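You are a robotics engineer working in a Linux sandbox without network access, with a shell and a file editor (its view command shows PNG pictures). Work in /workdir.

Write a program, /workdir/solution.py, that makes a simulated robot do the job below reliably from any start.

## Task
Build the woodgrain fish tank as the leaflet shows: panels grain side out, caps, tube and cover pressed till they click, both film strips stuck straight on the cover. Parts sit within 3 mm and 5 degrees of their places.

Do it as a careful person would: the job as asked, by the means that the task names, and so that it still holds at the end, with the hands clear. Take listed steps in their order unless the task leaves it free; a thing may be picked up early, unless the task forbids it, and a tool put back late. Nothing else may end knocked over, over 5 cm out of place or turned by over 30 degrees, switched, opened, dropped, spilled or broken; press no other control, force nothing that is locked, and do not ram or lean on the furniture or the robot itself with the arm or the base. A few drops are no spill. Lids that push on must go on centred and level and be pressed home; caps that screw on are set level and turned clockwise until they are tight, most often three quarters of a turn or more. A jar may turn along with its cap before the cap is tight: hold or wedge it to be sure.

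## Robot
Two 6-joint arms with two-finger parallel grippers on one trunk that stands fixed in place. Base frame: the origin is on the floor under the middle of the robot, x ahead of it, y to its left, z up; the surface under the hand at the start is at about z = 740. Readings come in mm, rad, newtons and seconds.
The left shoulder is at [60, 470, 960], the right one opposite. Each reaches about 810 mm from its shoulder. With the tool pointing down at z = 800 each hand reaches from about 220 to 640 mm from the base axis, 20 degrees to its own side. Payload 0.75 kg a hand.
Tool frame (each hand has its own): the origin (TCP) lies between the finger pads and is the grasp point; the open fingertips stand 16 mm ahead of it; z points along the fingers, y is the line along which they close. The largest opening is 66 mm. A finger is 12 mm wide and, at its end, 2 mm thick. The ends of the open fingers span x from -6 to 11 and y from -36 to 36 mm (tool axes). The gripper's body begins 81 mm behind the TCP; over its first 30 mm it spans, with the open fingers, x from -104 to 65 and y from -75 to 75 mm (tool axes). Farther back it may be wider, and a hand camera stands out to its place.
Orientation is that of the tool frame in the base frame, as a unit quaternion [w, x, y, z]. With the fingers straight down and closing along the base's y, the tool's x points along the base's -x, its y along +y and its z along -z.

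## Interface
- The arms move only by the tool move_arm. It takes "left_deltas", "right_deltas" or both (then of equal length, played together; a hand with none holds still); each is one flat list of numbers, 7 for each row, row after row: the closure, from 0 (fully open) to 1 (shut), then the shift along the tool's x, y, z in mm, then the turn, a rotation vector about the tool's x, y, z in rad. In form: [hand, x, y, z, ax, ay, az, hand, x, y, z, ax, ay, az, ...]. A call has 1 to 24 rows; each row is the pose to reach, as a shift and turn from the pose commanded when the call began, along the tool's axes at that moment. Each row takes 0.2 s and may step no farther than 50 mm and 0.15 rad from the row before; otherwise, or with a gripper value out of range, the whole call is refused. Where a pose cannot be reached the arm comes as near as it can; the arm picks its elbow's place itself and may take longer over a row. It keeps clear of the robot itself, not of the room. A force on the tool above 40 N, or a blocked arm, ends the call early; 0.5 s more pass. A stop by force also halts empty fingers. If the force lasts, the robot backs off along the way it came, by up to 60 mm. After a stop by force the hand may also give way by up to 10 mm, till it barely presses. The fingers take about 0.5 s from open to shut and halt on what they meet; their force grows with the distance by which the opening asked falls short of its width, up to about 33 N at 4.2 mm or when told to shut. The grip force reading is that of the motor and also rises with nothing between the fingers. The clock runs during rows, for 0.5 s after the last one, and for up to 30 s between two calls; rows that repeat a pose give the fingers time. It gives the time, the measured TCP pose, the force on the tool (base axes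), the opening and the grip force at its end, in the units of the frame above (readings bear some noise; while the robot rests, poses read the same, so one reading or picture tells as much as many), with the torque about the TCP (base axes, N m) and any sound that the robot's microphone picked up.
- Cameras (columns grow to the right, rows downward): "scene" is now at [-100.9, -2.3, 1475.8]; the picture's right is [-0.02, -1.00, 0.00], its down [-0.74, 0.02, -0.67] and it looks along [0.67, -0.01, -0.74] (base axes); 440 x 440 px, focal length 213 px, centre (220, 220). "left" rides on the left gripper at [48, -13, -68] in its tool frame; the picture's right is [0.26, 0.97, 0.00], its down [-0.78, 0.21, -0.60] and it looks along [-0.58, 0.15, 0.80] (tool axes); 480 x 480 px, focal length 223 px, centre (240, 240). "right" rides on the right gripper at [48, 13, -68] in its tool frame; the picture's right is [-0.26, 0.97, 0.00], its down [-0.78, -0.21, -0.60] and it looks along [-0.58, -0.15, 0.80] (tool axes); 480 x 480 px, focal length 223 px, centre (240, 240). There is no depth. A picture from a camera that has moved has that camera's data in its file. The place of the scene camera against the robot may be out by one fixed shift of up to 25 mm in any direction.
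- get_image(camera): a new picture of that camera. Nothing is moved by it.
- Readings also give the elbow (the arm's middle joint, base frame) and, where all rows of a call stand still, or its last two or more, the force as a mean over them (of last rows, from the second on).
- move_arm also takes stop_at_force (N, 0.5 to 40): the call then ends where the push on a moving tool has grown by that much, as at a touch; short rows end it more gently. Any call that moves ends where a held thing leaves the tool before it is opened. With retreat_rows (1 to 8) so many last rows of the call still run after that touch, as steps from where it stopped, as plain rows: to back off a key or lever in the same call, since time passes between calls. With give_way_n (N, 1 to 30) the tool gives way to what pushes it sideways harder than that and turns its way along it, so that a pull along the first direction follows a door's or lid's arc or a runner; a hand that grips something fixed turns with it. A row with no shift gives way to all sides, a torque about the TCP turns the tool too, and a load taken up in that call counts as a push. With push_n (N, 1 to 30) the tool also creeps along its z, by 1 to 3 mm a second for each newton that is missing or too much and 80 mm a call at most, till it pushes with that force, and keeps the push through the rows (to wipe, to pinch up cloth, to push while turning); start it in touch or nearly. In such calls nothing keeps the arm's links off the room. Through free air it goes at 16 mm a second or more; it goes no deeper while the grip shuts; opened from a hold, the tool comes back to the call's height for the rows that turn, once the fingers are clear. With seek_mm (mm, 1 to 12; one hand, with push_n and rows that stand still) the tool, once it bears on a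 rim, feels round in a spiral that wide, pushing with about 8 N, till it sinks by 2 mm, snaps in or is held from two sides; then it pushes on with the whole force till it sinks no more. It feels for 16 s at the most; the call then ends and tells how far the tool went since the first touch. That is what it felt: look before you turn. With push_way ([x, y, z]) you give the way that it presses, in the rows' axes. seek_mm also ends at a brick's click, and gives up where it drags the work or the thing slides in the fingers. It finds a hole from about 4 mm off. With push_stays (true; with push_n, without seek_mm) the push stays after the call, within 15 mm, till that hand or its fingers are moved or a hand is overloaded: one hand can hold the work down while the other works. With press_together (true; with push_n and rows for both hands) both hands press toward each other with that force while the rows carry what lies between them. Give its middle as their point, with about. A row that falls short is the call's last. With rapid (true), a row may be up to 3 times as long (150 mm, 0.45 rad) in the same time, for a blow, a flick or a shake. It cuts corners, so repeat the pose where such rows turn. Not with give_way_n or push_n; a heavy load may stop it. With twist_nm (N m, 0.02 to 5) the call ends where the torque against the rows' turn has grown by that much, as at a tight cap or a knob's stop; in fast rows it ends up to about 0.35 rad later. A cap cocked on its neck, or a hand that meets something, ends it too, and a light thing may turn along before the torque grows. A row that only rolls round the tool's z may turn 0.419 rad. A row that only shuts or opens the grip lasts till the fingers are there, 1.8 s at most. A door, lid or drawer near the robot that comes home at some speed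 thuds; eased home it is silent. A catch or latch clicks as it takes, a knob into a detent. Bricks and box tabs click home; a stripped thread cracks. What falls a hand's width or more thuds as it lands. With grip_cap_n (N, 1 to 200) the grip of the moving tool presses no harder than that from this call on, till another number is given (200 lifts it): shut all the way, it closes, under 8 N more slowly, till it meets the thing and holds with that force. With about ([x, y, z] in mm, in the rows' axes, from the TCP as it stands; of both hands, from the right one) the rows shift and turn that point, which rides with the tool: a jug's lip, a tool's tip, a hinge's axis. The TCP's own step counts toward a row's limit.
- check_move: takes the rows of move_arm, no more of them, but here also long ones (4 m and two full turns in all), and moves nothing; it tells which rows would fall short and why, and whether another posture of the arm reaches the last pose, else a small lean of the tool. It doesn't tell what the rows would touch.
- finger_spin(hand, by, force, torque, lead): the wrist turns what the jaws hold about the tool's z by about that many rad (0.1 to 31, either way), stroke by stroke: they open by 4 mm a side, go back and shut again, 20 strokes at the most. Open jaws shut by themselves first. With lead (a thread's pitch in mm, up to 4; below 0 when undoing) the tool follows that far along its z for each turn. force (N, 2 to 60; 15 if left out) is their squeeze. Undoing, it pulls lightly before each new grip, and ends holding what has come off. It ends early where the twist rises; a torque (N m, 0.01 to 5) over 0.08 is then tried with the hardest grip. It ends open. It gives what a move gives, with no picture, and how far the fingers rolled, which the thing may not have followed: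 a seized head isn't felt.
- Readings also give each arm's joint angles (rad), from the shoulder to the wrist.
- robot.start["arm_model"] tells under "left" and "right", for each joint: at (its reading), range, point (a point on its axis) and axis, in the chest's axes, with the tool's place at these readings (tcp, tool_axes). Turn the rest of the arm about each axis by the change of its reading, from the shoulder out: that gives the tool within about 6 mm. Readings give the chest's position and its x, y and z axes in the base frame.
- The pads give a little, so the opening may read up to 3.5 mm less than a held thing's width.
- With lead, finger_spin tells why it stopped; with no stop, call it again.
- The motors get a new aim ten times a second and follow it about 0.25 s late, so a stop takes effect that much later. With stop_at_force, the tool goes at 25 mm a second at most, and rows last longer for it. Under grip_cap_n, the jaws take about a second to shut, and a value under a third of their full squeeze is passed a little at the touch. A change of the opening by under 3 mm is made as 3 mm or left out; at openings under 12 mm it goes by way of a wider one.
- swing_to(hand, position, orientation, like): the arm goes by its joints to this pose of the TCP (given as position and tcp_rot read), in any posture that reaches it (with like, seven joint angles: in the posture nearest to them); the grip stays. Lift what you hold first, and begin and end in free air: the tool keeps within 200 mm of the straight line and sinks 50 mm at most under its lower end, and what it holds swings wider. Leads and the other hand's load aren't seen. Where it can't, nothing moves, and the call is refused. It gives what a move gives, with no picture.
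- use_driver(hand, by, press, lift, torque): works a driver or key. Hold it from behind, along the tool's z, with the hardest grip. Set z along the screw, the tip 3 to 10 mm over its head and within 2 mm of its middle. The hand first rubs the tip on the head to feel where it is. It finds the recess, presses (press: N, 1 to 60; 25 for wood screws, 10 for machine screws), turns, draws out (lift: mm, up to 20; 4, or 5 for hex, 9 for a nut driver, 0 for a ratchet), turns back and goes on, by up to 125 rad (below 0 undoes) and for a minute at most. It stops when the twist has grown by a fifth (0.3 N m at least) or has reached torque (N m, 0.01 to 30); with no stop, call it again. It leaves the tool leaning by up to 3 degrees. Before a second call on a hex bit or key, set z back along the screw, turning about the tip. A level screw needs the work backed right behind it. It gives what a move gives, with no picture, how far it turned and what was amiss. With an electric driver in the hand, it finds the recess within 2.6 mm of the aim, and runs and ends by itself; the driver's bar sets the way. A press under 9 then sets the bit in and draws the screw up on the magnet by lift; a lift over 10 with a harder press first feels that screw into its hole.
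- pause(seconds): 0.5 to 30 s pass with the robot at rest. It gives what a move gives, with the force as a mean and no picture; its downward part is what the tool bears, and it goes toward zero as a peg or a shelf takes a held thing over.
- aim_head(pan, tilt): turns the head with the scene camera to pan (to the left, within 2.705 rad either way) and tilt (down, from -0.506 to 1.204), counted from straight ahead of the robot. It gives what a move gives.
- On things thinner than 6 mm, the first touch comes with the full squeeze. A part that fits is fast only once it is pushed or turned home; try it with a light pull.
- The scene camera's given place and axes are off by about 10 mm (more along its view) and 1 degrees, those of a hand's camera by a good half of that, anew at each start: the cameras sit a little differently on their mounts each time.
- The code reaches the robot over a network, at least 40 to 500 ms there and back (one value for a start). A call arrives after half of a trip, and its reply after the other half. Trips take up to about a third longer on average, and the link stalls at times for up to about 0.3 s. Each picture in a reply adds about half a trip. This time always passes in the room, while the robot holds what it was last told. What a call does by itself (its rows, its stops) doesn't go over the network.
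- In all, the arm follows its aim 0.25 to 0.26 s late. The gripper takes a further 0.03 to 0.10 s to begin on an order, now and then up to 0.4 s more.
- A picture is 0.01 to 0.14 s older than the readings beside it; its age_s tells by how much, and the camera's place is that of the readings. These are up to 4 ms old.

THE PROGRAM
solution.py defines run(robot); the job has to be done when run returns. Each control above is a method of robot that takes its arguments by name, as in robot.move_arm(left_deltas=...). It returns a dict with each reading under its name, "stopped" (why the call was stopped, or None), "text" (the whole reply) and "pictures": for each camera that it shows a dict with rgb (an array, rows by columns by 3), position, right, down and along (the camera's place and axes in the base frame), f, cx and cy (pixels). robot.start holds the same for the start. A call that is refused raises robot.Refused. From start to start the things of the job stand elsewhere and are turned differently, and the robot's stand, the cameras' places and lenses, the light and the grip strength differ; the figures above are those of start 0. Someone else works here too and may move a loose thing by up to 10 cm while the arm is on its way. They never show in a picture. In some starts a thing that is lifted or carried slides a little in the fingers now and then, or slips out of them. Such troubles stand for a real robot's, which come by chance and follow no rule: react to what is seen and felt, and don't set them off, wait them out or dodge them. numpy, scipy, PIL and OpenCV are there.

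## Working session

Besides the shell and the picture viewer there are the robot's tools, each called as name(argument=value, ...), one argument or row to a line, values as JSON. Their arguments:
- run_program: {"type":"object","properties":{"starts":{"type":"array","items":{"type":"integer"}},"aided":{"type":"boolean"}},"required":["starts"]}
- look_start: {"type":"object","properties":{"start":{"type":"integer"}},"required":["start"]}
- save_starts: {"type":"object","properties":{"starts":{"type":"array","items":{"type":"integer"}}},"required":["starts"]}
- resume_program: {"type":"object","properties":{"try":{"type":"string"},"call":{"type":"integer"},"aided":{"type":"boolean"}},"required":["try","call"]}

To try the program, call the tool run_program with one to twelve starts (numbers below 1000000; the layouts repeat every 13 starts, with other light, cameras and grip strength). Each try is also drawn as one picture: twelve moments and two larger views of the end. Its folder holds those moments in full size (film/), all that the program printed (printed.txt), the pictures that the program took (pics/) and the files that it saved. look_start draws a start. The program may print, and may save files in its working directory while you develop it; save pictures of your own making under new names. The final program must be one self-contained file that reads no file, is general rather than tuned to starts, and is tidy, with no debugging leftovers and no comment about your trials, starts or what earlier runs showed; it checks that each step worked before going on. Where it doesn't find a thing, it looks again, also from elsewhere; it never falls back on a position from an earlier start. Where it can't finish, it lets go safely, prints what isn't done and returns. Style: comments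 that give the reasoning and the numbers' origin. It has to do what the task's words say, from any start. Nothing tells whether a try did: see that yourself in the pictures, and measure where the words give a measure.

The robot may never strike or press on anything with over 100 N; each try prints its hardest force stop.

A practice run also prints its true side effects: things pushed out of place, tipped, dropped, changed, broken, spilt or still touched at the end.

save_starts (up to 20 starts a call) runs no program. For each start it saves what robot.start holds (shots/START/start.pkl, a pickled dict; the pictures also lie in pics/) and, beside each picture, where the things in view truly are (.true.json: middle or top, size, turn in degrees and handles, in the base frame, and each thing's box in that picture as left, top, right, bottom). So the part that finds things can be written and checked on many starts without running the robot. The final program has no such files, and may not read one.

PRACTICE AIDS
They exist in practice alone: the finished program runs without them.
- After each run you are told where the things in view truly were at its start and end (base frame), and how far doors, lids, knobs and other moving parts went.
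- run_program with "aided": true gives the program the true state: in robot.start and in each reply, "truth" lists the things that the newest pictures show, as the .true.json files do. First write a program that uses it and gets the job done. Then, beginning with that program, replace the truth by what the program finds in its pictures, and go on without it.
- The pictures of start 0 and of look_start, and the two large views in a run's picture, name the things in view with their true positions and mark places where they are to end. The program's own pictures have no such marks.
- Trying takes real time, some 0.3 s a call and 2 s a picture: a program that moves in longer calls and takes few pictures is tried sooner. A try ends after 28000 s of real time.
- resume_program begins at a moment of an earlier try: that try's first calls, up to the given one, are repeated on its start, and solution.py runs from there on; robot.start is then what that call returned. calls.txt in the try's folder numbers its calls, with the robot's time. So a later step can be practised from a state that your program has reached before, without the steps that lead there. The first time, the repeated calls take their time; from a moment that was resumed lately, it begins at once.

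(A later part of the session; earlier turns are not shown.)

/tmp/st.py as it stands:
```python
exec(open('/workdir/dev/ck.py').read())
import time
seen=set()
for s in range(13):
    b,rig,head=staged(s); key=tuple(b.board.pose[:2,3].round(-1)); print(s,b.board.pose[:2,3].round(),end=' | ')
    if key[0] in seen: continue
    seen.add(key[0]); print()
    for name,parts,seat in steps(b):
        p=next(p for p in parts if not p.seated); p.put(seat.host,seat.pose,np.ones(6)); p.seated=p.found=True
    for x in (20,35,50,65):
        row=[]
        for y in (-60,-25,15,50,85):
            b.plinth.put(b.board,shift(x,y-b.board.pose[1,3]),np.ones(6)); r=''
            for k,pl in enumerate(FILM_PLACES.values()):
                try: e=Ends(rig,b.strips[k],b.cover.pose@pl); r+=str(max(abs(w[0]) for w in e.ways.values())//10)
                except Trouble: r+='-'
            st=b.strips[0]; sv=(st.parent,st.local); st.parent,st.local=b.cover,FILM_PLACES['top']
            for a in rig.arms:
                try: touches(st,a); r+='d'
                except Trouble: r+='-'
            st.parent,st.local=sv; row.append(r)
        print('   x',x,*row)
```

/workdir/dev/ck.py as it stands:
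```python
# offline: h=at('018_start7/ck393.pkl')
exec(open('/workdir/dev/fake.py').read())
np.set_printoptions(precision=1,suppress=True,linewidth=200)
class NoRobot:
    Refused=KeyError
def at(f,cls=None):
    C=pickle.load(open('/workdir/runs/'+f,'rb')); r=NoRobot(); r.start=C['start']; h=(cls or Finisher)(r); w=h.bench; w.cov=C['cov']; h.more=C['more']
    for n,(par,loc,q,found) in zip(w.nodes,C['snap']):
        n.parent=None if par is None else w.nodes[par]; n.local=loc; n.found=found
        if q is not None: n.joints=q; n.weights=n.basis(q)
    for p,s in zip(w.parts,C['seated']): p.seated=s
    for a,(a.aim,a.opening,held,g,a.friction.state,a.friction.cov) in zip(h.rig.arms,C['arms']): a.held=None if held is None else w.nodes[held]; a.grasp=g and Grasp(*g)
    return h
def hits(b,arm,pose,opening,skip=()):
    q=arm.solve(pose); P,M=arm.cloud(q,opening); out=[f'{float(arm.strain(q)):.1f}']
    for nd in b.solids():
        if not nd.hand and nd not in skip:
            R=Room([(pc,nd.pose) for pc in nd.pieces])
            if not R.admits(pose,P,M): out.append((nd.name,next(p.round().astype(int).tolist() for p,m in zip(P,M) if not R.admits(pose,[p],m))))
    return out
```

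run_program(
  starts=[107,110,112,116,109,105,106,108,111,115,117,113],
  aided=true,
)

```text
start 107: the program ran to its end; ended at 1167 s after 586 calls; force stops 0; side effects: none; picture: runs/037_start107/film.png
truly, at the start (base frame, mm): fish tank plinth middle [546.0, 25.0, 777.0], turned -81.0 degrees; long woodgrain panel middle [444.0, 280.0, 777.0], turned -90.0 degrees; long woodgrain panel middle [482.0, 280.0, 777.0], turned -90.0 degrees; short woodgrain panel middle [368.0, 280.0, 777.0], turned -90.0 degrees; short woodgrain panel middle [406.0, 280.0, 777.0], turned -90.0 degrees; small clear tank middle [587.0, 270.0, 809.0], turned -90.0 degrees; small tank hood middle [676.0, -338.0, 763.0], turned -94.0 degrees; small woodgrain film strip middle [360.0, 0.0, 772.0], turned -90.0 degrees; small woodgrain film strip middle [415.0, 0.0, 772.0], turned -90.0 degrees; corner cap middle [384.0, 86.0, 758.0], turned -150.0 degrees; corner cap middle [561.0, -138.0, 758.0], turned 163.0 degrees; corner cap middle [519.0, -217.0, 758.0], turned 96.0 degrees; corner cap middle [592.0, -173.0, 758.0], turned 12.0 degrees; lamp tube middle [385.0, -300.0, 768.0], turned -90.0 degrees; light cover middle [467.0, -300.0, 764.0], turned -90.0 degrees; waxed film block middle [388.0, 0.0, 761.0], turned -90.0 degrees
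truly, at the end (base frame, mm): fish tank plinth middle [519.0, -13.0, 777.0], turned -94.0 degrees; long woodgrain panel middle [453.0, -8.0, 777.0], turned -94.0 degrees; short woodgrain panel middle [526.0, 93.0, 777.0], turned 176.0 degrees; short woodgrain panel middle [512.0, -120.0, 777.0], turned -4.0 degrees; small clear tank middle [520.0, -14.0, 817.0], turned -94.0 degrees; small tank hood middle [521.0, -15.0, 887.0], turned -94.0 degrees; small woodgrain film strip middle [561.0, -16.0, 911.0], turned -94.0 degrees; small woodgrain film strip middle [534.0, -16.0, 900.0], turned -94.0 degrees; corner cap middle [459.0, 98.0, 807.0], turned 142.0 degrees; corner cap middle [445.0, -116.0, 807.0], turned 79.0 degrees; light cover middle [551.0, -17.0, 896.0], turned -94.0 degrees; wooden tube rest middle [387.0, -300.0, 761.0], turned -91.0 degrees; wooden panel stand middle [426.0, 280.0, 758.0], turned -90.0 degrees
The fish tank is built.
calls 586 pics 148 real 1600 in calls 1102

start 110: the program ran to its end; ended at 1501 s after 612 calls; force stops 0; side effects: none; picture: runs/037_start110/film.png
truly, at the start (base frame, mm): fish tank plinth middle [545.0, 19.0, 777.0], turned -85.0 degrees; long woodgrain panel middle [444.0, 280.0, 777.0], turned -90.0 degrees; long woodgrain panel middle [482.0, 280.0, 777.0], turned -90.0 degrees; short woodgrain panel middle [368.0, 280.0, 777.0], turned -90.0 degrees; short woodgrain panel middle [406.0, 280.0, 777.0], turned -90.0 degrees; small clear tank middle [587.0, 270.0, 809.0], turned -90.0 degrees; small tank hood middle [627.0, -358.0, 764.0], turned 102.0 degrees; small woodgrain film strip middle [360.0, 0.0, 772.0], turned -90.0 degrees; small woodgrain film strip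 middle [415.0, 0.0, 772.0], turned -90.0 degrees; corner cap middle [327.0, -169.0, 758.0], turned -146.0 degrees; corner cap middle [559.0, -188.0, 758.0], turned -172.0 degrees; corner cap middle [492.0, -154.0, 758.0], turned 127.0 degrees; corner cap middle [618.0, -175.0, 758.0], turned -91.0 degrees; lamp tube middle [385.0, -300.0, 768.0], turned -90.0 degrees; light cover middle [467.0, -300.0, 764.0], turned -90.0 degrees; waxed film block middle [388.0, 0.0, 761.0], turned -90.0 degrees
truly, at the end (base frame, mm): fish tank plinth middle [521.0, -22.0, 777.0], turned -93.0 degrees; long woodgrain panel middle [454.0, -18.0, 777.0], turned -93.0 degrees; short woodgrain panel middle [514.0, -129.0, 777.0], turned -3.0 degrees; short woodgrain panel middle [527.0, 85.0, 777.0], turned 176.0 degrees; small clear tank middle [521.0, -22.0, 817.0], turned -94.0 degrees; small tank hood middle [522.0, -23.0, 887.0], turned -94.0 degrees; small woodgrain film strip middle [563.0, -27.0, 912.0], turned -93.0 degrees; small woodgrain film strip middle [535.0, -25.0, 901.0], turned -93.0 degrees; corner cap middle [460.0, 89.0, 807.0], turned 164.0 degrees; corner cap middle [447.0, -125.0, 807.0], turned -19.0 degrees; light cover middle [552.0, -25.0, 896.0], turned -93.0 degrees; wooden tube rest middle [388.0, -300.0, 761.0], turned -90.0 degrees; wooden panel stand middle [424.0, 280.0, 758.0], turned -90.0 degrees
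The fish tank is built.
calls 612 pics 154 real 1885 in calls 1381

start 112: the program ran to its end; ended at 202 s after 77 calls; force stops 0; side effects: none; picture: runs/037_start112/film.png
truly, at the start (base frame, mm): fish tank plinth middle [565.0, 31.0, 777.0], turned 88.0 degrees; long woodgrain panel middle [444.0, 330.0, 777.0], turned -90.0 degrees; long woodgrain panel middle [482.0, 330.0, 777.0], turned -90.0 degrees; short woodgrain panel middle [368.0, 330.0, 777.0], turned -90.0 degrees; short woodgrain panel middle [406.0, 330.0, 777.0], turned -90.0 degrees; small clear tank middle [587.0, 320.0, 809.0], turned -90.0 degrees; small tank hood middle [612.0, -297.0, 764.0], turned -96.0 degrees; small woodgrain film strip middle [360.0, 50.0, 772.0], turned -90.0 degrees; small woodgrain film strip middle [415.0, 50.0, 772.0], turned -90.0 degrees; corner cap middle [373.0, -40.0, 758.0], turned -10.0 degrees; corner cap middle [415.0, -102.0, 758.0], turned -90.0 degrees; corner cap middle [615.0, -139.0, 758.0], turned 172.0 degrees; corner cap middle [576.0, -116.0, 758.0], turned 153.0 degrees; lamp tube middle [385.0, -250.0, 768.0], turned -90.0 degrees; light cover middle [467.0, -250.0, 764.0], turned -90.0 degrees; waxed film block middle [388.0, 50.0, 761.0], turned -90.0 degrees
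truly, at the end (base frame, mm): fish tank plinth middle [516.0, 26.0, 777.0], turned 91.0 degrees; long woodgrain panel middle [445.0, 322.0, 777.0], turned -90.0 degrees; long woodgrain panel middle [481.0, 330.0, 777.0], turned -90.0 degrees; short woodgrain panel middle [367.0, 330.0, 777.0], turned -90.0 degrees; short woodgrain panel middle [405.0, 330.0, 777.0], turned -90.0 degrees; small clear tank middle [587.0, 320.0, 809.0], turned -90.0 degrees; small tank hood middle [612.0, -297.0, 764.0], turned -96.0 degrees; small woodgrain film strip middle [360.0, 50.0, 772.0], turned -90.0 degrees; small woodgrain film strip middle [415.0, 50.0, 772.0], turned -90.0 degrees; corner cap middle [415.0, -102.0, 758.0], turned -90.0 degrees; corner cap middle [615.0, -139.0, 758.0], turned 172.0 degrees; corner cap middle [576.0, -116.0, 758.0], turned 153.0 degrees; lamp tube middle [385.0, -250.0, 768.0], turned -90.0 degrees; light cover middle [467.0, -250.0, 764.0], turned -90.0 degrees; wooden panel stand middle [426.0, 330.0, 758.0], turned -90.0 degrees; wooden tube rest middle [385.0, -250.0, 761.0], turned -90.0 degrees
Gave up: no hand can take it there. Not done: the back panel, the front panel, the right panel, the left panel, the back left cap, the back right cap, the front left cap, the front right cap, making room for the film, the tank, the hood, the tube, the cover, laying the film strip on the top, pressing the film strip on the top, laying the film strip on the slope, pressing the film strip on the slope.
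calls 77 pics 23 real 1664 in calls 128

start 116: the program ran to its end; ended at 1579 s after 624 calls; force stops 0; side effects: none; picture: runs/037_start116/film.png
truly, at the start (base frame, mm): fish tank plinth middle [550.0, 0.0, 777.0], turned -90.0 degrees; long woodgrain panel middle [444.0, 280.0, 777.0], turned -90.0 degrees; long woodgrain panel middle [482.0, 280.0, 777.0], turned -90.0 degrees; short woodgrain panel middle [368.0, 280.0, 777.0], turned -90.0 degrees; short woodgrain panel middle [406.0, 280.0, 777.0], turned -90.0 degrees; small clear tank middle [587.0, 270.0, 809.0], turned -90.0 degrees; small tank hood middle [669.0, -363.0, 764.0], turned -58.0 degrees; small woodgrain film strip middle [360.0, 0.0, 772.0], turned -90.0 degrees; small woodgrain film strip middle [415.0, 0.0, 772.0], turned -90.0 degrees; corner cap middle [329.0, -261.0, 758.0], turned 141.0 degrees; corner cap middle [397.0, -194.0, 758.0], turned -180.0 degrees; corner cap middle [393.0, -143.0, 758.0], turned -158.0 degrees; corner cap middle [631.0, -152.0, 758.0], turned -153.0 degrees; lamp tube middle [385.0, -300.0, 768.0], turned -90.0 degrees; light cover middle [467.0, -300.0, 764.0], turned -90.0 degrees; waxed film block middle [388.0, 0.0, 761.0], turned -90.0 degrees
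truly, at the end (base frame, mm): fish tank plinth middle [529.0, -17.0, 777.0], turned -91.0 degrees; long woodgrain panel middle [462.0, -17.0, 777.0], turned -91.0 degrees; short woodgrain panel middle [530.0, 90.0, 777.0], turned 179.0 degrees; small clear tank middle [529.0, -17.0, 817.0], turned -91.0 degrees; small tank hood middle [529.0, -18.0, 887.0], turned -91.0 degrees; small woodgrain film strip middle [569.0, -18.0, 912.0], turned -90.0 degrees; small woodgrain film strip middle [542.0, -18.0, 901.0], turned -91.0 degrees; corner cap middle [462.0, 91.0, 807.0], turned -91.0 degrees; corner cap middle [460.0, -124.0, 807.0], turned 120.0 degrees; light cover middle [559.0, -19.0, 896.0], turned -91.0 degrees; wooden tube rest middle [386.0, -300.0, 761.0], turned -90.0 degrees; wooden panel stand middle [425.0, 281.0, 758.0], turned -90.0 degrees
The fish tank is built.
calls 624 pics 161 real 2028 in calls 1413

start 109: the program ran to its end; ended at 1274 s after 586 calls; force stops 0; side effects: none; picture: runs/037_start109/film.png
truly, at the start (base frame, mm): fish tank plinth middle [483.0, 122.0, 777.0], turned -84.0 degrees; long woodgrain panel middle [394.0, 380.0, 777.0], turned -90.0 degrees; long woodgrain panel middle [432.0, 380.0, 777.0], turned -90.0 degrees; short woodgrain panel middle [318.0, 380.0, 777.0], turned -90.0 degrees; short woodgrain panel middle [356.0, 380.0, 777.0], turned -90.0 degrees; small clear tank middle [537.0, 370.0, 809.0], turned -90.0 degrees; small tank hood middle [599.0, -252.0, 764.0], turned 179.0 degrees; small woodgrain film strip middle [310.0, 100.0, 772.0], turned -90.0 degrees; small woodgrain film strip middle [365.0, 100.0, 772.0], turned -90.0 degrees; corner cap middle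 [323.0, -89.0, 758.0], turned 101.0 degrees; corner cap middle [588.0, -48.0, 758.0], turned 33.0 degrees; corner cap middle [605.0, -101.0, 758.0], turned -17.0 degrees; corner cap middle [633.0, -131.0, 748.0], turned -104.0 degrees; lamp tube middle [335.0, -200.0, 768.0], turned -90.0 degrees; light cover middle [417.0, -200.0, 764.0], turned -90.0 degrees; waxed film block middle [338.0, 100.0, 761.0], turned -90.0 degrees
truly, at the end (base frame, mm): fish tank plinth middle [476.0, 89.0, 777.0], turned -91.0 degrees; long woodgrain panel middle [409.0, 89.0, 777.0], turned -91.0 degrees; short woodgrain panel middle [477.0, 195.0, 777.0], turned 179.0 degrees; small clear tank middle [476.0, 88.0, 817.0], turned -91.0 degrees; small tank hood middle [477.0, 87.0, 887.0], turned -91.0 degrees; small woodgrain film strip middle [518.0, 87.0, 912.0], turned -90.0 degrees; small woodgrain film strip middle [489.0, 89.0, 900.0], turned -91.0 degrees; corner cap middle [409.0, 197.0, 807.0], turned 5.0 degrees; light cover middle [507.0, 87.0, 896.0], turned -91.0 degrees; wooden panel stand middle [380.0, 380.0, 758.0], turned -91.0 degrees; folded teal t-shirt middle [479.0, -669.0, 769.0], turned -89.0 degrees; wooden tube rest middle [334.0, -200.0, 761.0], turned -90.0 degrees; folded teal t-shirt middle [496.0, -664.0, 749.0], turned -91.0 degrees
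The fish tank is built.
calls 586 pics 152 real 1744 in calls 1114

start 105: the program ran to its end; ended at 1310 s after 578 calls; force stops 0; side effects: none; picture: runs/037_start105/film.png
truly, at the start (base frame, mm): fish tank plinth middle [548.0, 47.0, 777.0], turned -89.0 degrees; long woodgrain panel middle [440.0, 326.0, 777.0], turned -89.0 degrees; long woodgrain panel middle [478.0, 326.0, 777.0], turned -89.0 degrees; short woodgrain panel middle [364.0, 325.0, 777.0], turned -89.0 degrees; short woodgrain panel middle [402.0, 326.0, 777.0], turned -89.0 degrees; small clear tank middle [582.0, 317.0, 809.0], turned -89.0 degrees; small tank hood middle [630.0, -256.0, 764.0], turned -10.0 degrees; small woodgrain film strip middle [358.0, 45.0, 772.0], turned -89.0 degrees; small woodgrain film strip middle [413.0, 46.0, 772.0], turned -89.0 degrees; corner cap middle [366.0, -59.0, 758.0], turned -95.0 degrees; corner cap middle [419.0, -128.0, 758.0], turned 9.0 degrees; corner cap middle [455.0, -133.0, 758.0], turned -104.0 degrees; corner cap middle [580.0, -110.0, 758.0], turned 71.0 degrees; lamp tube middle [386.0, -255.0, 768.0], turned -89.0 degrees; light cover middle [467.0, -334.0, 764.0], turned -88.0 degrees; waxed film block middle [385.0, 45.0, 761.0], turned -89.0 degrees
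truly, at the end (base frame, mm): fish tank plinth middle [513.0, 23.0, 777.0], turned -88.0 degrees; long woodgrain panel middle [580.0, 26.0, 777.0], turned 92.0 degrees; long woodgrain panel middle [447.0, 21.0, 777.0], turned -88.0 degrees; short woodgrain panel middle [509.0, 130.0, 777.0], turned -178.0 degrees; short woodgrain panel middle [516.0, -84.0, 777.0], turned 1.0 degrees; small clear tank middle [513.0, 23.0, 817.0], turned -88.0 degrees; small tank hood middle [512.0, 22.0, 887.0], turned -88.0 degrees; small woodgrain film strip middle [553.0, 23.0, 911.0], turned -88.0 degrees; small woodgrain film strip middle [525.0, 21.0, 900.0], turned -89.0 degrees; corner cap middle [442.0, 129.0, 807.0], turned -24.0 degrees; light cover middle [542.0, 22.0, 896.0], turned -89.0 degrees; wooden panel stand middle [421.0, 326.0, 758.0], turned -89.0 degrees; wooden tube rest middle [386.0, -255.0, 761.0], turned -89.0 degrees; folded teal t-shirt middle [529.0, -719.0, 769.0], turned -89.0 degrees
The fish tank is built.
calls 578 pics 149 real 1736 in calls 1199

start 106: the program ran to its end; ended at 1262 s after 592 calls; force stops 0; side effects: none; picture: runs/037_start106/film.png
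truly, at the start (base frame, mm): fish tank plinth middle [500.0, 50.0, 777.0], turned -90.0 degrees; long woodgrain panel middle [394.0, 330.0, 777.0], turned -90.0 degrees; long woodgrain panel middle [432.0, 330.0, 777.0], turned -90.0 degrees; short woodgrain panel middle [318.0, 330.0, 777.0], turned -90.0 degrees; short woodgrain panel middle [356.0, 330.0, 777.0], turned -90.0 degrees; small clear tank middle [537.0, 320.0, 809.0], turned -90.0 degrees; small tank hood middle [540.0, -250.0, 764.0], turned -90.0 degrees; small woodgrain film strip middle [310.0, 50.0, 772.0], turned -90.0 degrees; small woodgrain film strip middle [365.0, 50.0, 772.0], turned -90.0 degrees; corner cap middle [366.0, 191.0, 758.0], turned 52.0 degrees; corner cap middle [359.0, -83.0, 758.0], turned 98.0 degrees; corner cap middle [415.0, -102.0, 758.0], turned -90.0 degrees; corner cap middle [364.0, -127.0, 758.0], turned 159.0 degrees; lamp tube middle [335.0, -250.0, 768.0], turned -90.0 degrees; light cover middle [417.0, -250.0, 764.0], turned -90.0 degrees; waxed film block middle [338.0, 50.0, 761.0], turned -90.0 degrees
truly, at the end (base frame, mm): fish tank plinth middle [483.0, 41.0, 777.0], turned -89.0 degrees; long woodgrain panel middle [416.0, 40.0, 777.0], turned -89.0 degrees; short woodgrain panel middle [480.0, 148.0, 777.0], turned -179.0 degrees; short woodgrain panel middle [486.0, -65.0, 777.0], turned 1.0 degrees; small clear tank middle [482.0, 41.0, 817.0], turned -89.0 degrees; small tank hood middle [482.0, 40.0, 887.0], turned -89.0 degrees; small woodgrain film strip middle [524.0, 40.0, 912.0], turned -89.0 degrees; small woodgrain film strip middle [495.0, 40.0, 900.0], turned -89.0 degrees; corner cap middle [413.0, 147.0, 807.0], turned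 -169.0 degrees; light cover middle [512.0, 41.0, 896.0], turned -89.0 degrees; wooden panel stand middle [378.0, 330.0, 758.0], turned -90.0 degrees; wooden tube rest middle [336.0, -250.0, 761.0], turned -91.0 degrees; folded teal t-shirt middle [479.0, -719.0, 769.0], turned -89.0 degrees; folded teal t-shirt middle [496.0, -714.0, 749.0], turned -91.0 degrees
The fish tank is built.
calls 592 pics 160 real 1559 in calls 1217

start 108: the program ran to its end; ended at 1210 s after 557 calls; force stops 0; side effects: none; picture: runs/037_start108/film.png
truly, at the start (base frame, mm): fish tank plinth middle [534.0, 95.0, 777.0], turned -90.0 degrees; long woodgrain panel middle [394.0, 380.0, 777.0], turned -90.0 degrees; long woodgrain panel middle [432.0, 380.0, 777.0], turned -90.0 degrees; short woodgrain panel middle [318.0, 380.0, 777.0], turned -90.0 degrees; short woodgrain panel middle [356.0, 380.0, 777.0], turned -90.0 degrees; small clear tank middle [537.0, 370.0, 809.0], turned -90.0 degrees; small tank hood middle [589.0, -282.0, 764.0], turned -117.0 degrees; small woodgrain film strip middle [310.0, 100.0, 772.0], turned -90.0 degrees; small woodgrain film strip middle [365.0, 100.0, 772.0], turned -90.0 degrees; corner cap middle [336.0, 9.0, 758.0], turned -164.0 degrees; corner cap middle [550.0, -68.0, 758.0], turned 78.0 degrees; corner cap middle [587.0, -45.0, 758.0], turned -172.0 degrees; corner cap middle [433.0, -65.0, 758.0], turned -135.0 degrees; lamp tube middle [335.0, -200.0, 768.0], turned -90.0 degrees; light cover middle [417.0, -200.0, 764.0], turned -90.0 degrees; wooden tube rest middle [335.0, -200.0, 761.0], turned -90.0 degrees
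truly, at the end (base frame, mm): fish tank plinth middle [474.0, 88.0, 777.0], turned -90.0 degrees; long woodgrain panel middle [541.0, 89.0, 777.0], turned 90.0 degrees; long woodgrain panel middle [407.0, 88.0, 777.0], turned -90.0 degrees; short woodgrain panel middle [474.0, 195.0, 777.0], turned -180.0 degrees; small clear tank middle [475.0, 88.0, 817.0], turned -90.0 degrees; small tank hood middle [476.0, 87.0, 887.0], turned -90.0 degrees; small woodgrain film strip middle [517.0, 88.0, 911.0], turned -90.0 degrees; small woodgrain film strip middle [489.0, 92.0, 901.0], turned -90.0 degrees; corner cap middle [407.0, 195.0, 807.0], turned 65.0 degrees; light cover middle [506.0, 87.0, 896.0], turned -90.0 degrees; wooden panel stand middle [374.0, 380.0, 758.0], turned -90.0 degrees; wooden tube rest middle [335.0, -200.0, 761.0], turned -90.0 degrees; folded teal t-shirt middle [479.0, -669.0, 769.0], turned -89.0 degrees; folded teal t-shirt middle [496.0, -664.0, 749.0], turned -91.0 degrees
The fish tank is built.
calls 557 pics 147 real 1499 in calls 1112

start 111: the program ran to its end; ended at 1104 s after 561 calls; force stops 0; side effects: none; picture: runs/037_start111/film.png
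truly, at the start (base frame, mm): fish tank plinth middle [531.0, 50.0, 777.0], turned -94.0 degrees; long woodgrain panel middle [394.0, 330.0, 777.0], turned -90.0 degrees; long woodgrain panel middle [432.0, 330.0, 777.0], turned -90.0 degrees; short woodgrain panel middle [318.0, 330.0, 777.0], turned -90.0 degrees; short woodgrain panel middle [356.0, 330.0, 777.0], turned -90.0 degrees; small clear tank middle [537.0, 320.0, 809.0], turned -90.0 degrees; small tank hood middle [572.0, -307.0, 764.0], turned -83.0 degrees; small woodgrain film strip middle [310.0, 50.0, 772.0], turned -90.0 degrees; small woodgrain film strip middle [365.0, 50.0, 772.0], turned -90.0 degrees; corner cap middle [276.0, -162.0, 758.0], turned -51.0 degrees; corner cap middle [478.0, -156.0, 758.0], turned 42.0 degrees; corner cap middle [544.0, -163.0, 758.0], turned 115.0 degrees; corner cap middle [501.0, -98.0, 758.0], turned -176.0 degrees; lamp tube middle [335.0, -250.0, 768.0], turned -90.0 degrees; light cover middle [417.0, -250.0, 764.0], turned -90.0 degrees; wooden tube rest middle [335.0, -250.0, 761.0], turned -90.0 degrees
truly, at the end (base frame, mm): fish tank plinth middle [474.0, 37.0, 777.0], turned -90.0 degrees; long woodgrain panel middle [407.0, 37.0, 777.0], turned -90.0 degrees; short woodgrain panel middle [474.0, -69.0, 777.0], turned 0.0 degrees; short woodgrain panel middle [474.0, 144.0, 777.0], turned -180.0 degrees; small clear tank middle [475.0, 38.0, 817.0], turned -90.0 degrees; small tank hood middle [474.0, 37.0, 887.0], turned -90.0 degrees; small woodgrain film strip middle [515.0, 38.0, 912.0], turned -90.0 degrees; small woodgrain film strip middle [488.0, 37.0, 902.0], turned -90.0 degrees; corner cap middle [406.0, 145.0, 807.0],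 turned 121.0 degrees; light cover middle [504.0, 37.0, 896.0], turned -90.0 degrees; wooden panel stand middle [376.0, 330.0, 758.0], turned -90.0 degrees; wooden tube rest middle [336.0, -250.0, 761.0], turned -90.0 degrees; folded teal t-shirt middle [479.0, -719.0, 769.0], turned -89.0 degrees; folded teal t-shirt middle [496.0, -714.0, 749.0], turned -91.0 degrees
The fish tank is built.
calls 561 pics 144 real 1347 in calls 1031

start 115: the program ran to its end; ended at 1134 s after 580 calls; force stops 0; side effects: none; picture: runs/037_start115/film.png
truly, at the start (base frame, mm): fish tank plinth middle [500.0, 50.0, 777.0], turned -90.0 degrees; long woodgrain panel middle [394.0, 330.0, 777.0], turned -90.0 degrees; long woodgrain panel middle [432.0, 330.0, 777.0], turned -90.0 degrees; short woodgrain panel middle [318.0, 330.0, 777.0], turned -90.0 degrees; short woodgrain panel middle [356.0, 330.0, 777.0], turned -90.0 degrees; small clear tank middle [537.0, 320.0, 809.0], turned -90.0 degrees; small tank hood middle [641.0, -266.0, 763.0], turned 5.0 degrees; small woodgrain film strip middle [310.0, 50.0, 772.0], turned -90.0 degrees; small woodgrain film strip middle [365.0, 50.0, 772.0], turned -90.0 degrees; corner cap middle [356.0, -74.0, 758.0], turned -114.0 degrees; corner cap middle [422.0, -114.0, 758.0], turned -76.0 degrees; corner cap middle [596.0, -125.0, 758.0], turned 163.0 degrees; lamp tube middle [335.0, -250.0, 768.0], turned -90.0 degrees; light cover middle [451.0, -264.0, 764.0], turned 101.0 degrees; waxed film block middle [338.0, 50.0, 761.0], turned -90.0 degrees; wooden tube rest middle [335.0, -250.0, 761.0], turned -90.0 degrees
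truly, at the end (base frame, mm): fish tank plinth middle [473.0, 32.0, 777.0], turned -90.0 degrees; long woodgrain panel middle [406.0, 31.0, 777.0], turned -90.0 degrees; short woodgrain panel middle [474.0, -75.0, 777.0], turned 1.0 degrees; short woodgrain panel middle [472.0, 139.0, 777.0], turned -180.0 degrees; small clear tank middle [473.0, 31.0, 817.0], turned -90.0 degrees; small tank hood middle [474.0, 31.0, 887.0], turned -90.0 degrees; small woodgrain film strip middle [515.0, 30.0, 912.0], turned -89.0 degrees; small woodgrain film strip middle [486.0, 31.0, 900.0], turned -89.0 degrees; corner cap middle [404.0, 139.0, 807.0], turned 172.0 degrees; light cover middle [504.0, 31.0, 896.0], turned -89.0 degrees; wooden panel stand middle [379.0, 330.0, 758.0], turned -90.0 degrees; wooden tube rest middle [337.0, -250.0, 761.0], turned -91.0 degrees; folded teal t-shirt middle [479.0, -719.0, 769.0], turned -89.0 degrees; folded teal t-shirt middle [496.0, -714.0, 749.0], turned -91.0 degrees
The fish tank is built.
calls 580 pics 147 real 1539 in calls 1057

start 117: the program ran to its end; ended at 1138 s after 542 calls; force stops 0; side effects: none; picture: runs/037_start117/film.png
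truly, at the start (base frame, mm): fish tank plinth middle [509.0, 30.0, 777.0], turned -90.0 degrees; long woodgrain panel middle [394.0, 280.0, 777.0], turned -90.0 degrees; long woodgrain panel middle [432.0, 280.0, 777.0], turned -90.0 degrees; short woodgrain panel middle [318.0, 280.0, 777.0], turned -90.0 degrees; short woodgrain panel middle [356.0, 280.0, 777.0], turned -90.0 degrees; small clear tank middle [537.0, 270.0, 809.0], turned -90.0 degrees; small tank hood middle [530.0, -344.0, 764.0], turned 92.0 degrees; small woodgrain film strip middle [310.0, 0.0, 772.0], turned -90.0 degrees; small woodgrain film strip middle [365.0, 0.0, 772.0], turned -90.0 degrees; corner cap middle [318.0, 111.0, 758.0], turned -24.0 degrees; corner cap middle [344.0, -188.0, 758.0], turned -176.0 degrees; corner cap middle [697.0, -268.0, 749.0], turned 96.0 degrees; corner cap middle [374.0, -146.0, 758.0], turned 137.0 degrees; lamp tube middle [335.0, -300.0, 768.0], turned -90.0 degrees; light cover middle [401.0, -342.0, 764.0], turned 88.0 degrees; wooden panel stand middle [377.0, 280.0, 758.0], turned -90.0 degrees
truly, at the end (base frame, mm): fish tank plinth middle [471.0, -12.0, 777.0], turned -89.0 degrees; long woodgrain panel middle [404.0, -13.0, 777.0], turned -89.0 degrees; short woodgrain panel middle [473.0, -119.0, 777.0], turned 1.0 degrees; short woodgrain panel middle [468.0, 95.0, 777.0], turned -179.0 degrees; small clear tank middle [471.0, -13.0, 817.0], turned -89.0 degrees; small tank hood middle [472.0, -14.0, 887.0], turned -89.0 degrees; small woodgrain film strip middle [513.0, -12.0, 912.0], turned -89.0 degrees; small woodgrain film strip middle [484.0, -13.0, 900.0], turned -89.0 degrees; corner cap middle [405.0, -121.0, 807.0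], turned -168.0 degrees; light cover middle [502.0, -13.0, 896.0], turned -89.0 degrees; wooden tube rest middle [337.0, -300.0, 761.0], turned -90.0 degrees; wooden panel stand middle [374.0, 281.0, 758.0], turned -90.0 degrees
The fish tank is built.
calls 542 pics 142 real 1408 in calls 1084

start 113: the program ran to its end; ended at 1113 s after 580 calls; force stops 0; side effects: none; picture: runs/037_start113/film.png
truly, at the start (base frame, mm): fish tank plinth middle [483.0, 58.0, 777.0], turned 87.0 degrees; long woodgrain panel middle [395.0, 324.0, 777.0], turned -90.0 degrees; long woodgrain panel middle [433.0, 324.0, 777.0], turned -90.0 degrees; short woodgrain panel middle [319.0, 324.0, 777.0], turned -90.0 degrees; short woodgrain panel middle [357.0, 324.0, 777.0], turned -90.0 degrees; small clear tank middle [538.0, 313.0, 809.0], turned -90.0 degrees; small tank hood middle [538.0, -257.0, 764.0], turned -90.0 degrees; small woodgrain film strip middle [309.0, 44.0, 772.0], turned -90.0 degrees; small woodgrain film strip middle [364.0, 44.0, 772.0], turned -90.0 degrees; corner cap middle [287.0, -153.0, 758.0], turned 79.0 degrees; corner cap middle [385.0, -129.0, 758.0], turned 89.0 degrees; corner cap middle [566.0, -88.0, 758.0], turned 179.0 degrees; corner cap middle [439.0, -131.0, 758.0], turned 167.0 degrees; lamp tube middle [333.0, -256.0, 768.0], turned -90.0 degrees; light cover middle [415.0, -256.0, 764.0], turned -90.0 degrees; waxed film block middle [337.0, 44.0, 761.0], turned -90.0 degrees
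truly, at the end (base frame, mm): fish tank plinth middle [476.0, 34.0, 777.0], turned 91.0 degrees; long woodgrain panel middle [542.0, 37.0, 777.0], turned 91.0 degrees; long woodgrain panel middle [409.0, 33.0, 777.0], turned -89.0 degrees; short woodgrain panel middle [479.0, -72.0, 777.0], turned 1.0 degrees; short woodgrain panel middle [473.0, 141.0, 777.0], turned -179.0 degrees; small clear tank middle [476.0, 34.0, 817.0], turned -89.0 degrees; small tank hood middle [475.0, 33.0, 887.0], turned -89.0 degrees; small woodgrain film strip middle [516.0, 34.0, 912.0], turned -88.0 degrees; small woodgrain film strip middle [488.0, 35.0, 900.0], turned -88.0 degrees; corner cap middle [406.0, 140.0, 807.0], turned -102.0 degrees; light cover middle [505.0, 34.0, 896.0], turned -88.0 degrees; wooden panel stand middle [377.0, 324.0, 758.0], turned -90.0 degrees; wooden tube rest middle [335.0, -256.0, 761.0], turned -91.0 degrees; folded teal t-shirt middle [479.0, -719.0, 769.0], turned -89.0 degrees; folded teal t-shirt middle [496.0, -714.0, 749.0], turned -91.0 degrees
The fish tank is built.
calls 580 pics 151 real 1403 in calls 1054
```

```bash
cd /workdir && ls && ls dev && wc -l src/*.py && python dev/st.py 037 2>&1 | tail -40
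```

```text
bak
dev
exp
pics
runs
shots
solution.py
src
start0
t.py
t2.py
tr.py
v
an.py
ba10.pkl
ba2.pkl
ba3.pkl
base0.py
base1.py
bundle.py
c.py
cal.py
cal10.pkl
cal2.pkl
cal3.pkl
capw.py
capyaw.py
capz.py
case.txt
ck.py
creep.py
d.sh
dabf.py
dry.py
ed.py
ew.py
ew2.py
faces.py
fake.py
fingers.py
fm.sh
fmap.py
fs.py
fw.py
hh.py
hid.py
hs.py
inh.py
jl.py
lag.py
layouts.py
lib.py
lm.py
log.py
ls.py
mk.sh
mont.py
moved.py
near.py
ortho.py
ov.py
parts_D.py
ph.py
pics.py
pm.py
pr.py
rd.py
rect.py
rel.py
replay.py
resume.txt
rp.py
rs.sh
rv.py
seat.py
selfgap.py
setd.py
sf.py
slide.py
slides.py
slips.py
smap.py
st.py
sw.py
t_dry.py
t_find.py
t_path.py
tr.py
truths.pkl
views.py
w.py
zm.py
   150 src/10_geom.py
    75 src/20_shapes.py
   140 src/25_parts.py
   375 src/30_vision.py
   228 src/40_arm.py
   175 src/45_bench.py
   176 src/50_find.py
   233 src/55_plan.py
   179 src/60_skills.py
   166 src/65_handle.py
   316 src/70_build.py
   258 src/75_film.py
    43 src/80_job.py
  2514 total
105 | !no room round the cap@180 | hood@343:2p,2,2p,2p | cover@409:1p,1,1p
106 | cap@228:6p,2,2p | cap@259:8p,2,2p | hood@318:2p,1,1p,2p | cover@380:1p,1,1p | lost strip@445 | lost strip@446 | lost strip@459 | lost strip@460 | lost strip@473 | lost strip@474
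107 | cap@275:8p,2,2p | lost hood@326 | !the hood has been moved@326 | hood@348:2p,2,2p,2p | cover@411:1p,1,0p
108 | lost strip@171 | hood@325:1p,1,1p,1p | cover@386:5p,0,1p
109 | !the cap needed a closer look@267 | cap@292:8p,2,2p | hood@351:2p,2,2p,2p | cover@414:1p,1,1p
110 | cap@194:9p,2,2p | cap@253:8p,8p,8p,8p,8p,3,3p,2 | cap@308:8p,8p,2,2p | hood@381:2p,1,2p,2p | cover@444:0p,0,0p
111 | cap@183:8p,2,2p | cap@269:9p,9p,2,2p | hood@330:1p,2,1p,1p | cover@396:1p,0,0p
112 | >> 8 (left hand): the held thing left the tool; the commanded @62 | !stopped on the way@62 | !no hand can take it there@77
113 | cap@169:8p,3,3p,2p | cap@273:8p,8p,2,2p | hood@332:1p,1,1p,0p | >> 5 (right hand): the held thing left the tool; the commanded@391 | !stopped on the way@391 | cover@413:2p,1,1p
115 | cap@266:8p,7p,2,2p | hood@344:2p,2,2p,2p | cover@406:0p,0,-1p
116 | lost strip,cap@180 | lost strip@186 | !the cap needed a closer look@189 | lost strip@221 | cap@291:7p,2,1p | cap@317:8p,2,2p | hood@391:2p,1,1p,1p | cover@455:1p,1,0p
117 | cap@252:8p,8p,2,2p | hood@311:2p,1,2p,1p | cover@375:1p,1,1p
```

```bash
cd /workdir && python dev/fs.py 037 2>&1 | tail -30; cat dev/d.sh; ls -d */ | head -30
```

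```text
037_start105 [ 0.   0.8 -0.5] 1 [-0.  -0.7 -0.5] 0 seen -0.5,-0.2 -0.6,-1.8
037_start106 [ 1.  -1.2  0.5] 0 [-0.  -0.7 -0.5] 0 seen 0.1,-1.1 -0.4,-0.5
037_start107 [-1.1  1.7 -0.5] 0 [-0.  -0.2 -0.5] 0 seen -0.7,1.5 0.7,-1.1
037_start108 [ 0.   1.  -0.5] 0 [0.7 5.  0.2] 0 seen -0.8,0.5 0.6,4.8
037_start109 [-0.   0.2  0.5] 1 [-0.7  1.7  0.2] 0 seen -0.2,1. -1.6,1.7
037_start110 [ 0.1 -1.4  0.5] 0 [ 0.7 -0.9  0.2] 0 seen -0.1,-1.5 -0.1,-0.5
037_start111 [0.  1.  0.5] 0 [2.1 0.  0.2] 0 seen 0.3,0.5 1.2,-1.
037_start113 [-0.  -0.4  0.5] 0 [ 0.   1.6 -0.5] 0 seen 0.1,-2.4 0.1,-0.2
037_start115 [-0.  -1.2  0.5] 0 [-0.7  0.3  0.2] 0 seen -0.,-0.5 -0.5,0.9
037_start116 [-1.   1.2  0.5] 1 [0.7 0.7 0.2] 0 seen -1.4,0.1 0.5,0.1
037_start117 [0.  0.8 0.5] 0 [-0.7  0.3  0.2] 0 seen 0.3,0.6 0.7,-0.2
#!/bin/bash
# d.sh run [first call] [last call]: the debug log, shortened
awk -v a=${2:-0} -v b=${3:-99999} '/^\[/{n=substr($1,2)+0} n>=a && n<=b' /workdir/runs/$1/dbg.txt | grep -v '^ \|checkpoint\|^$' | sed 's/finger\* [0-9./]* \?//g; s/  */ /g' | cut -c1-190
bak/
dev/
exp/
pics/
runs/
shots/
src/
start0/
v/
```

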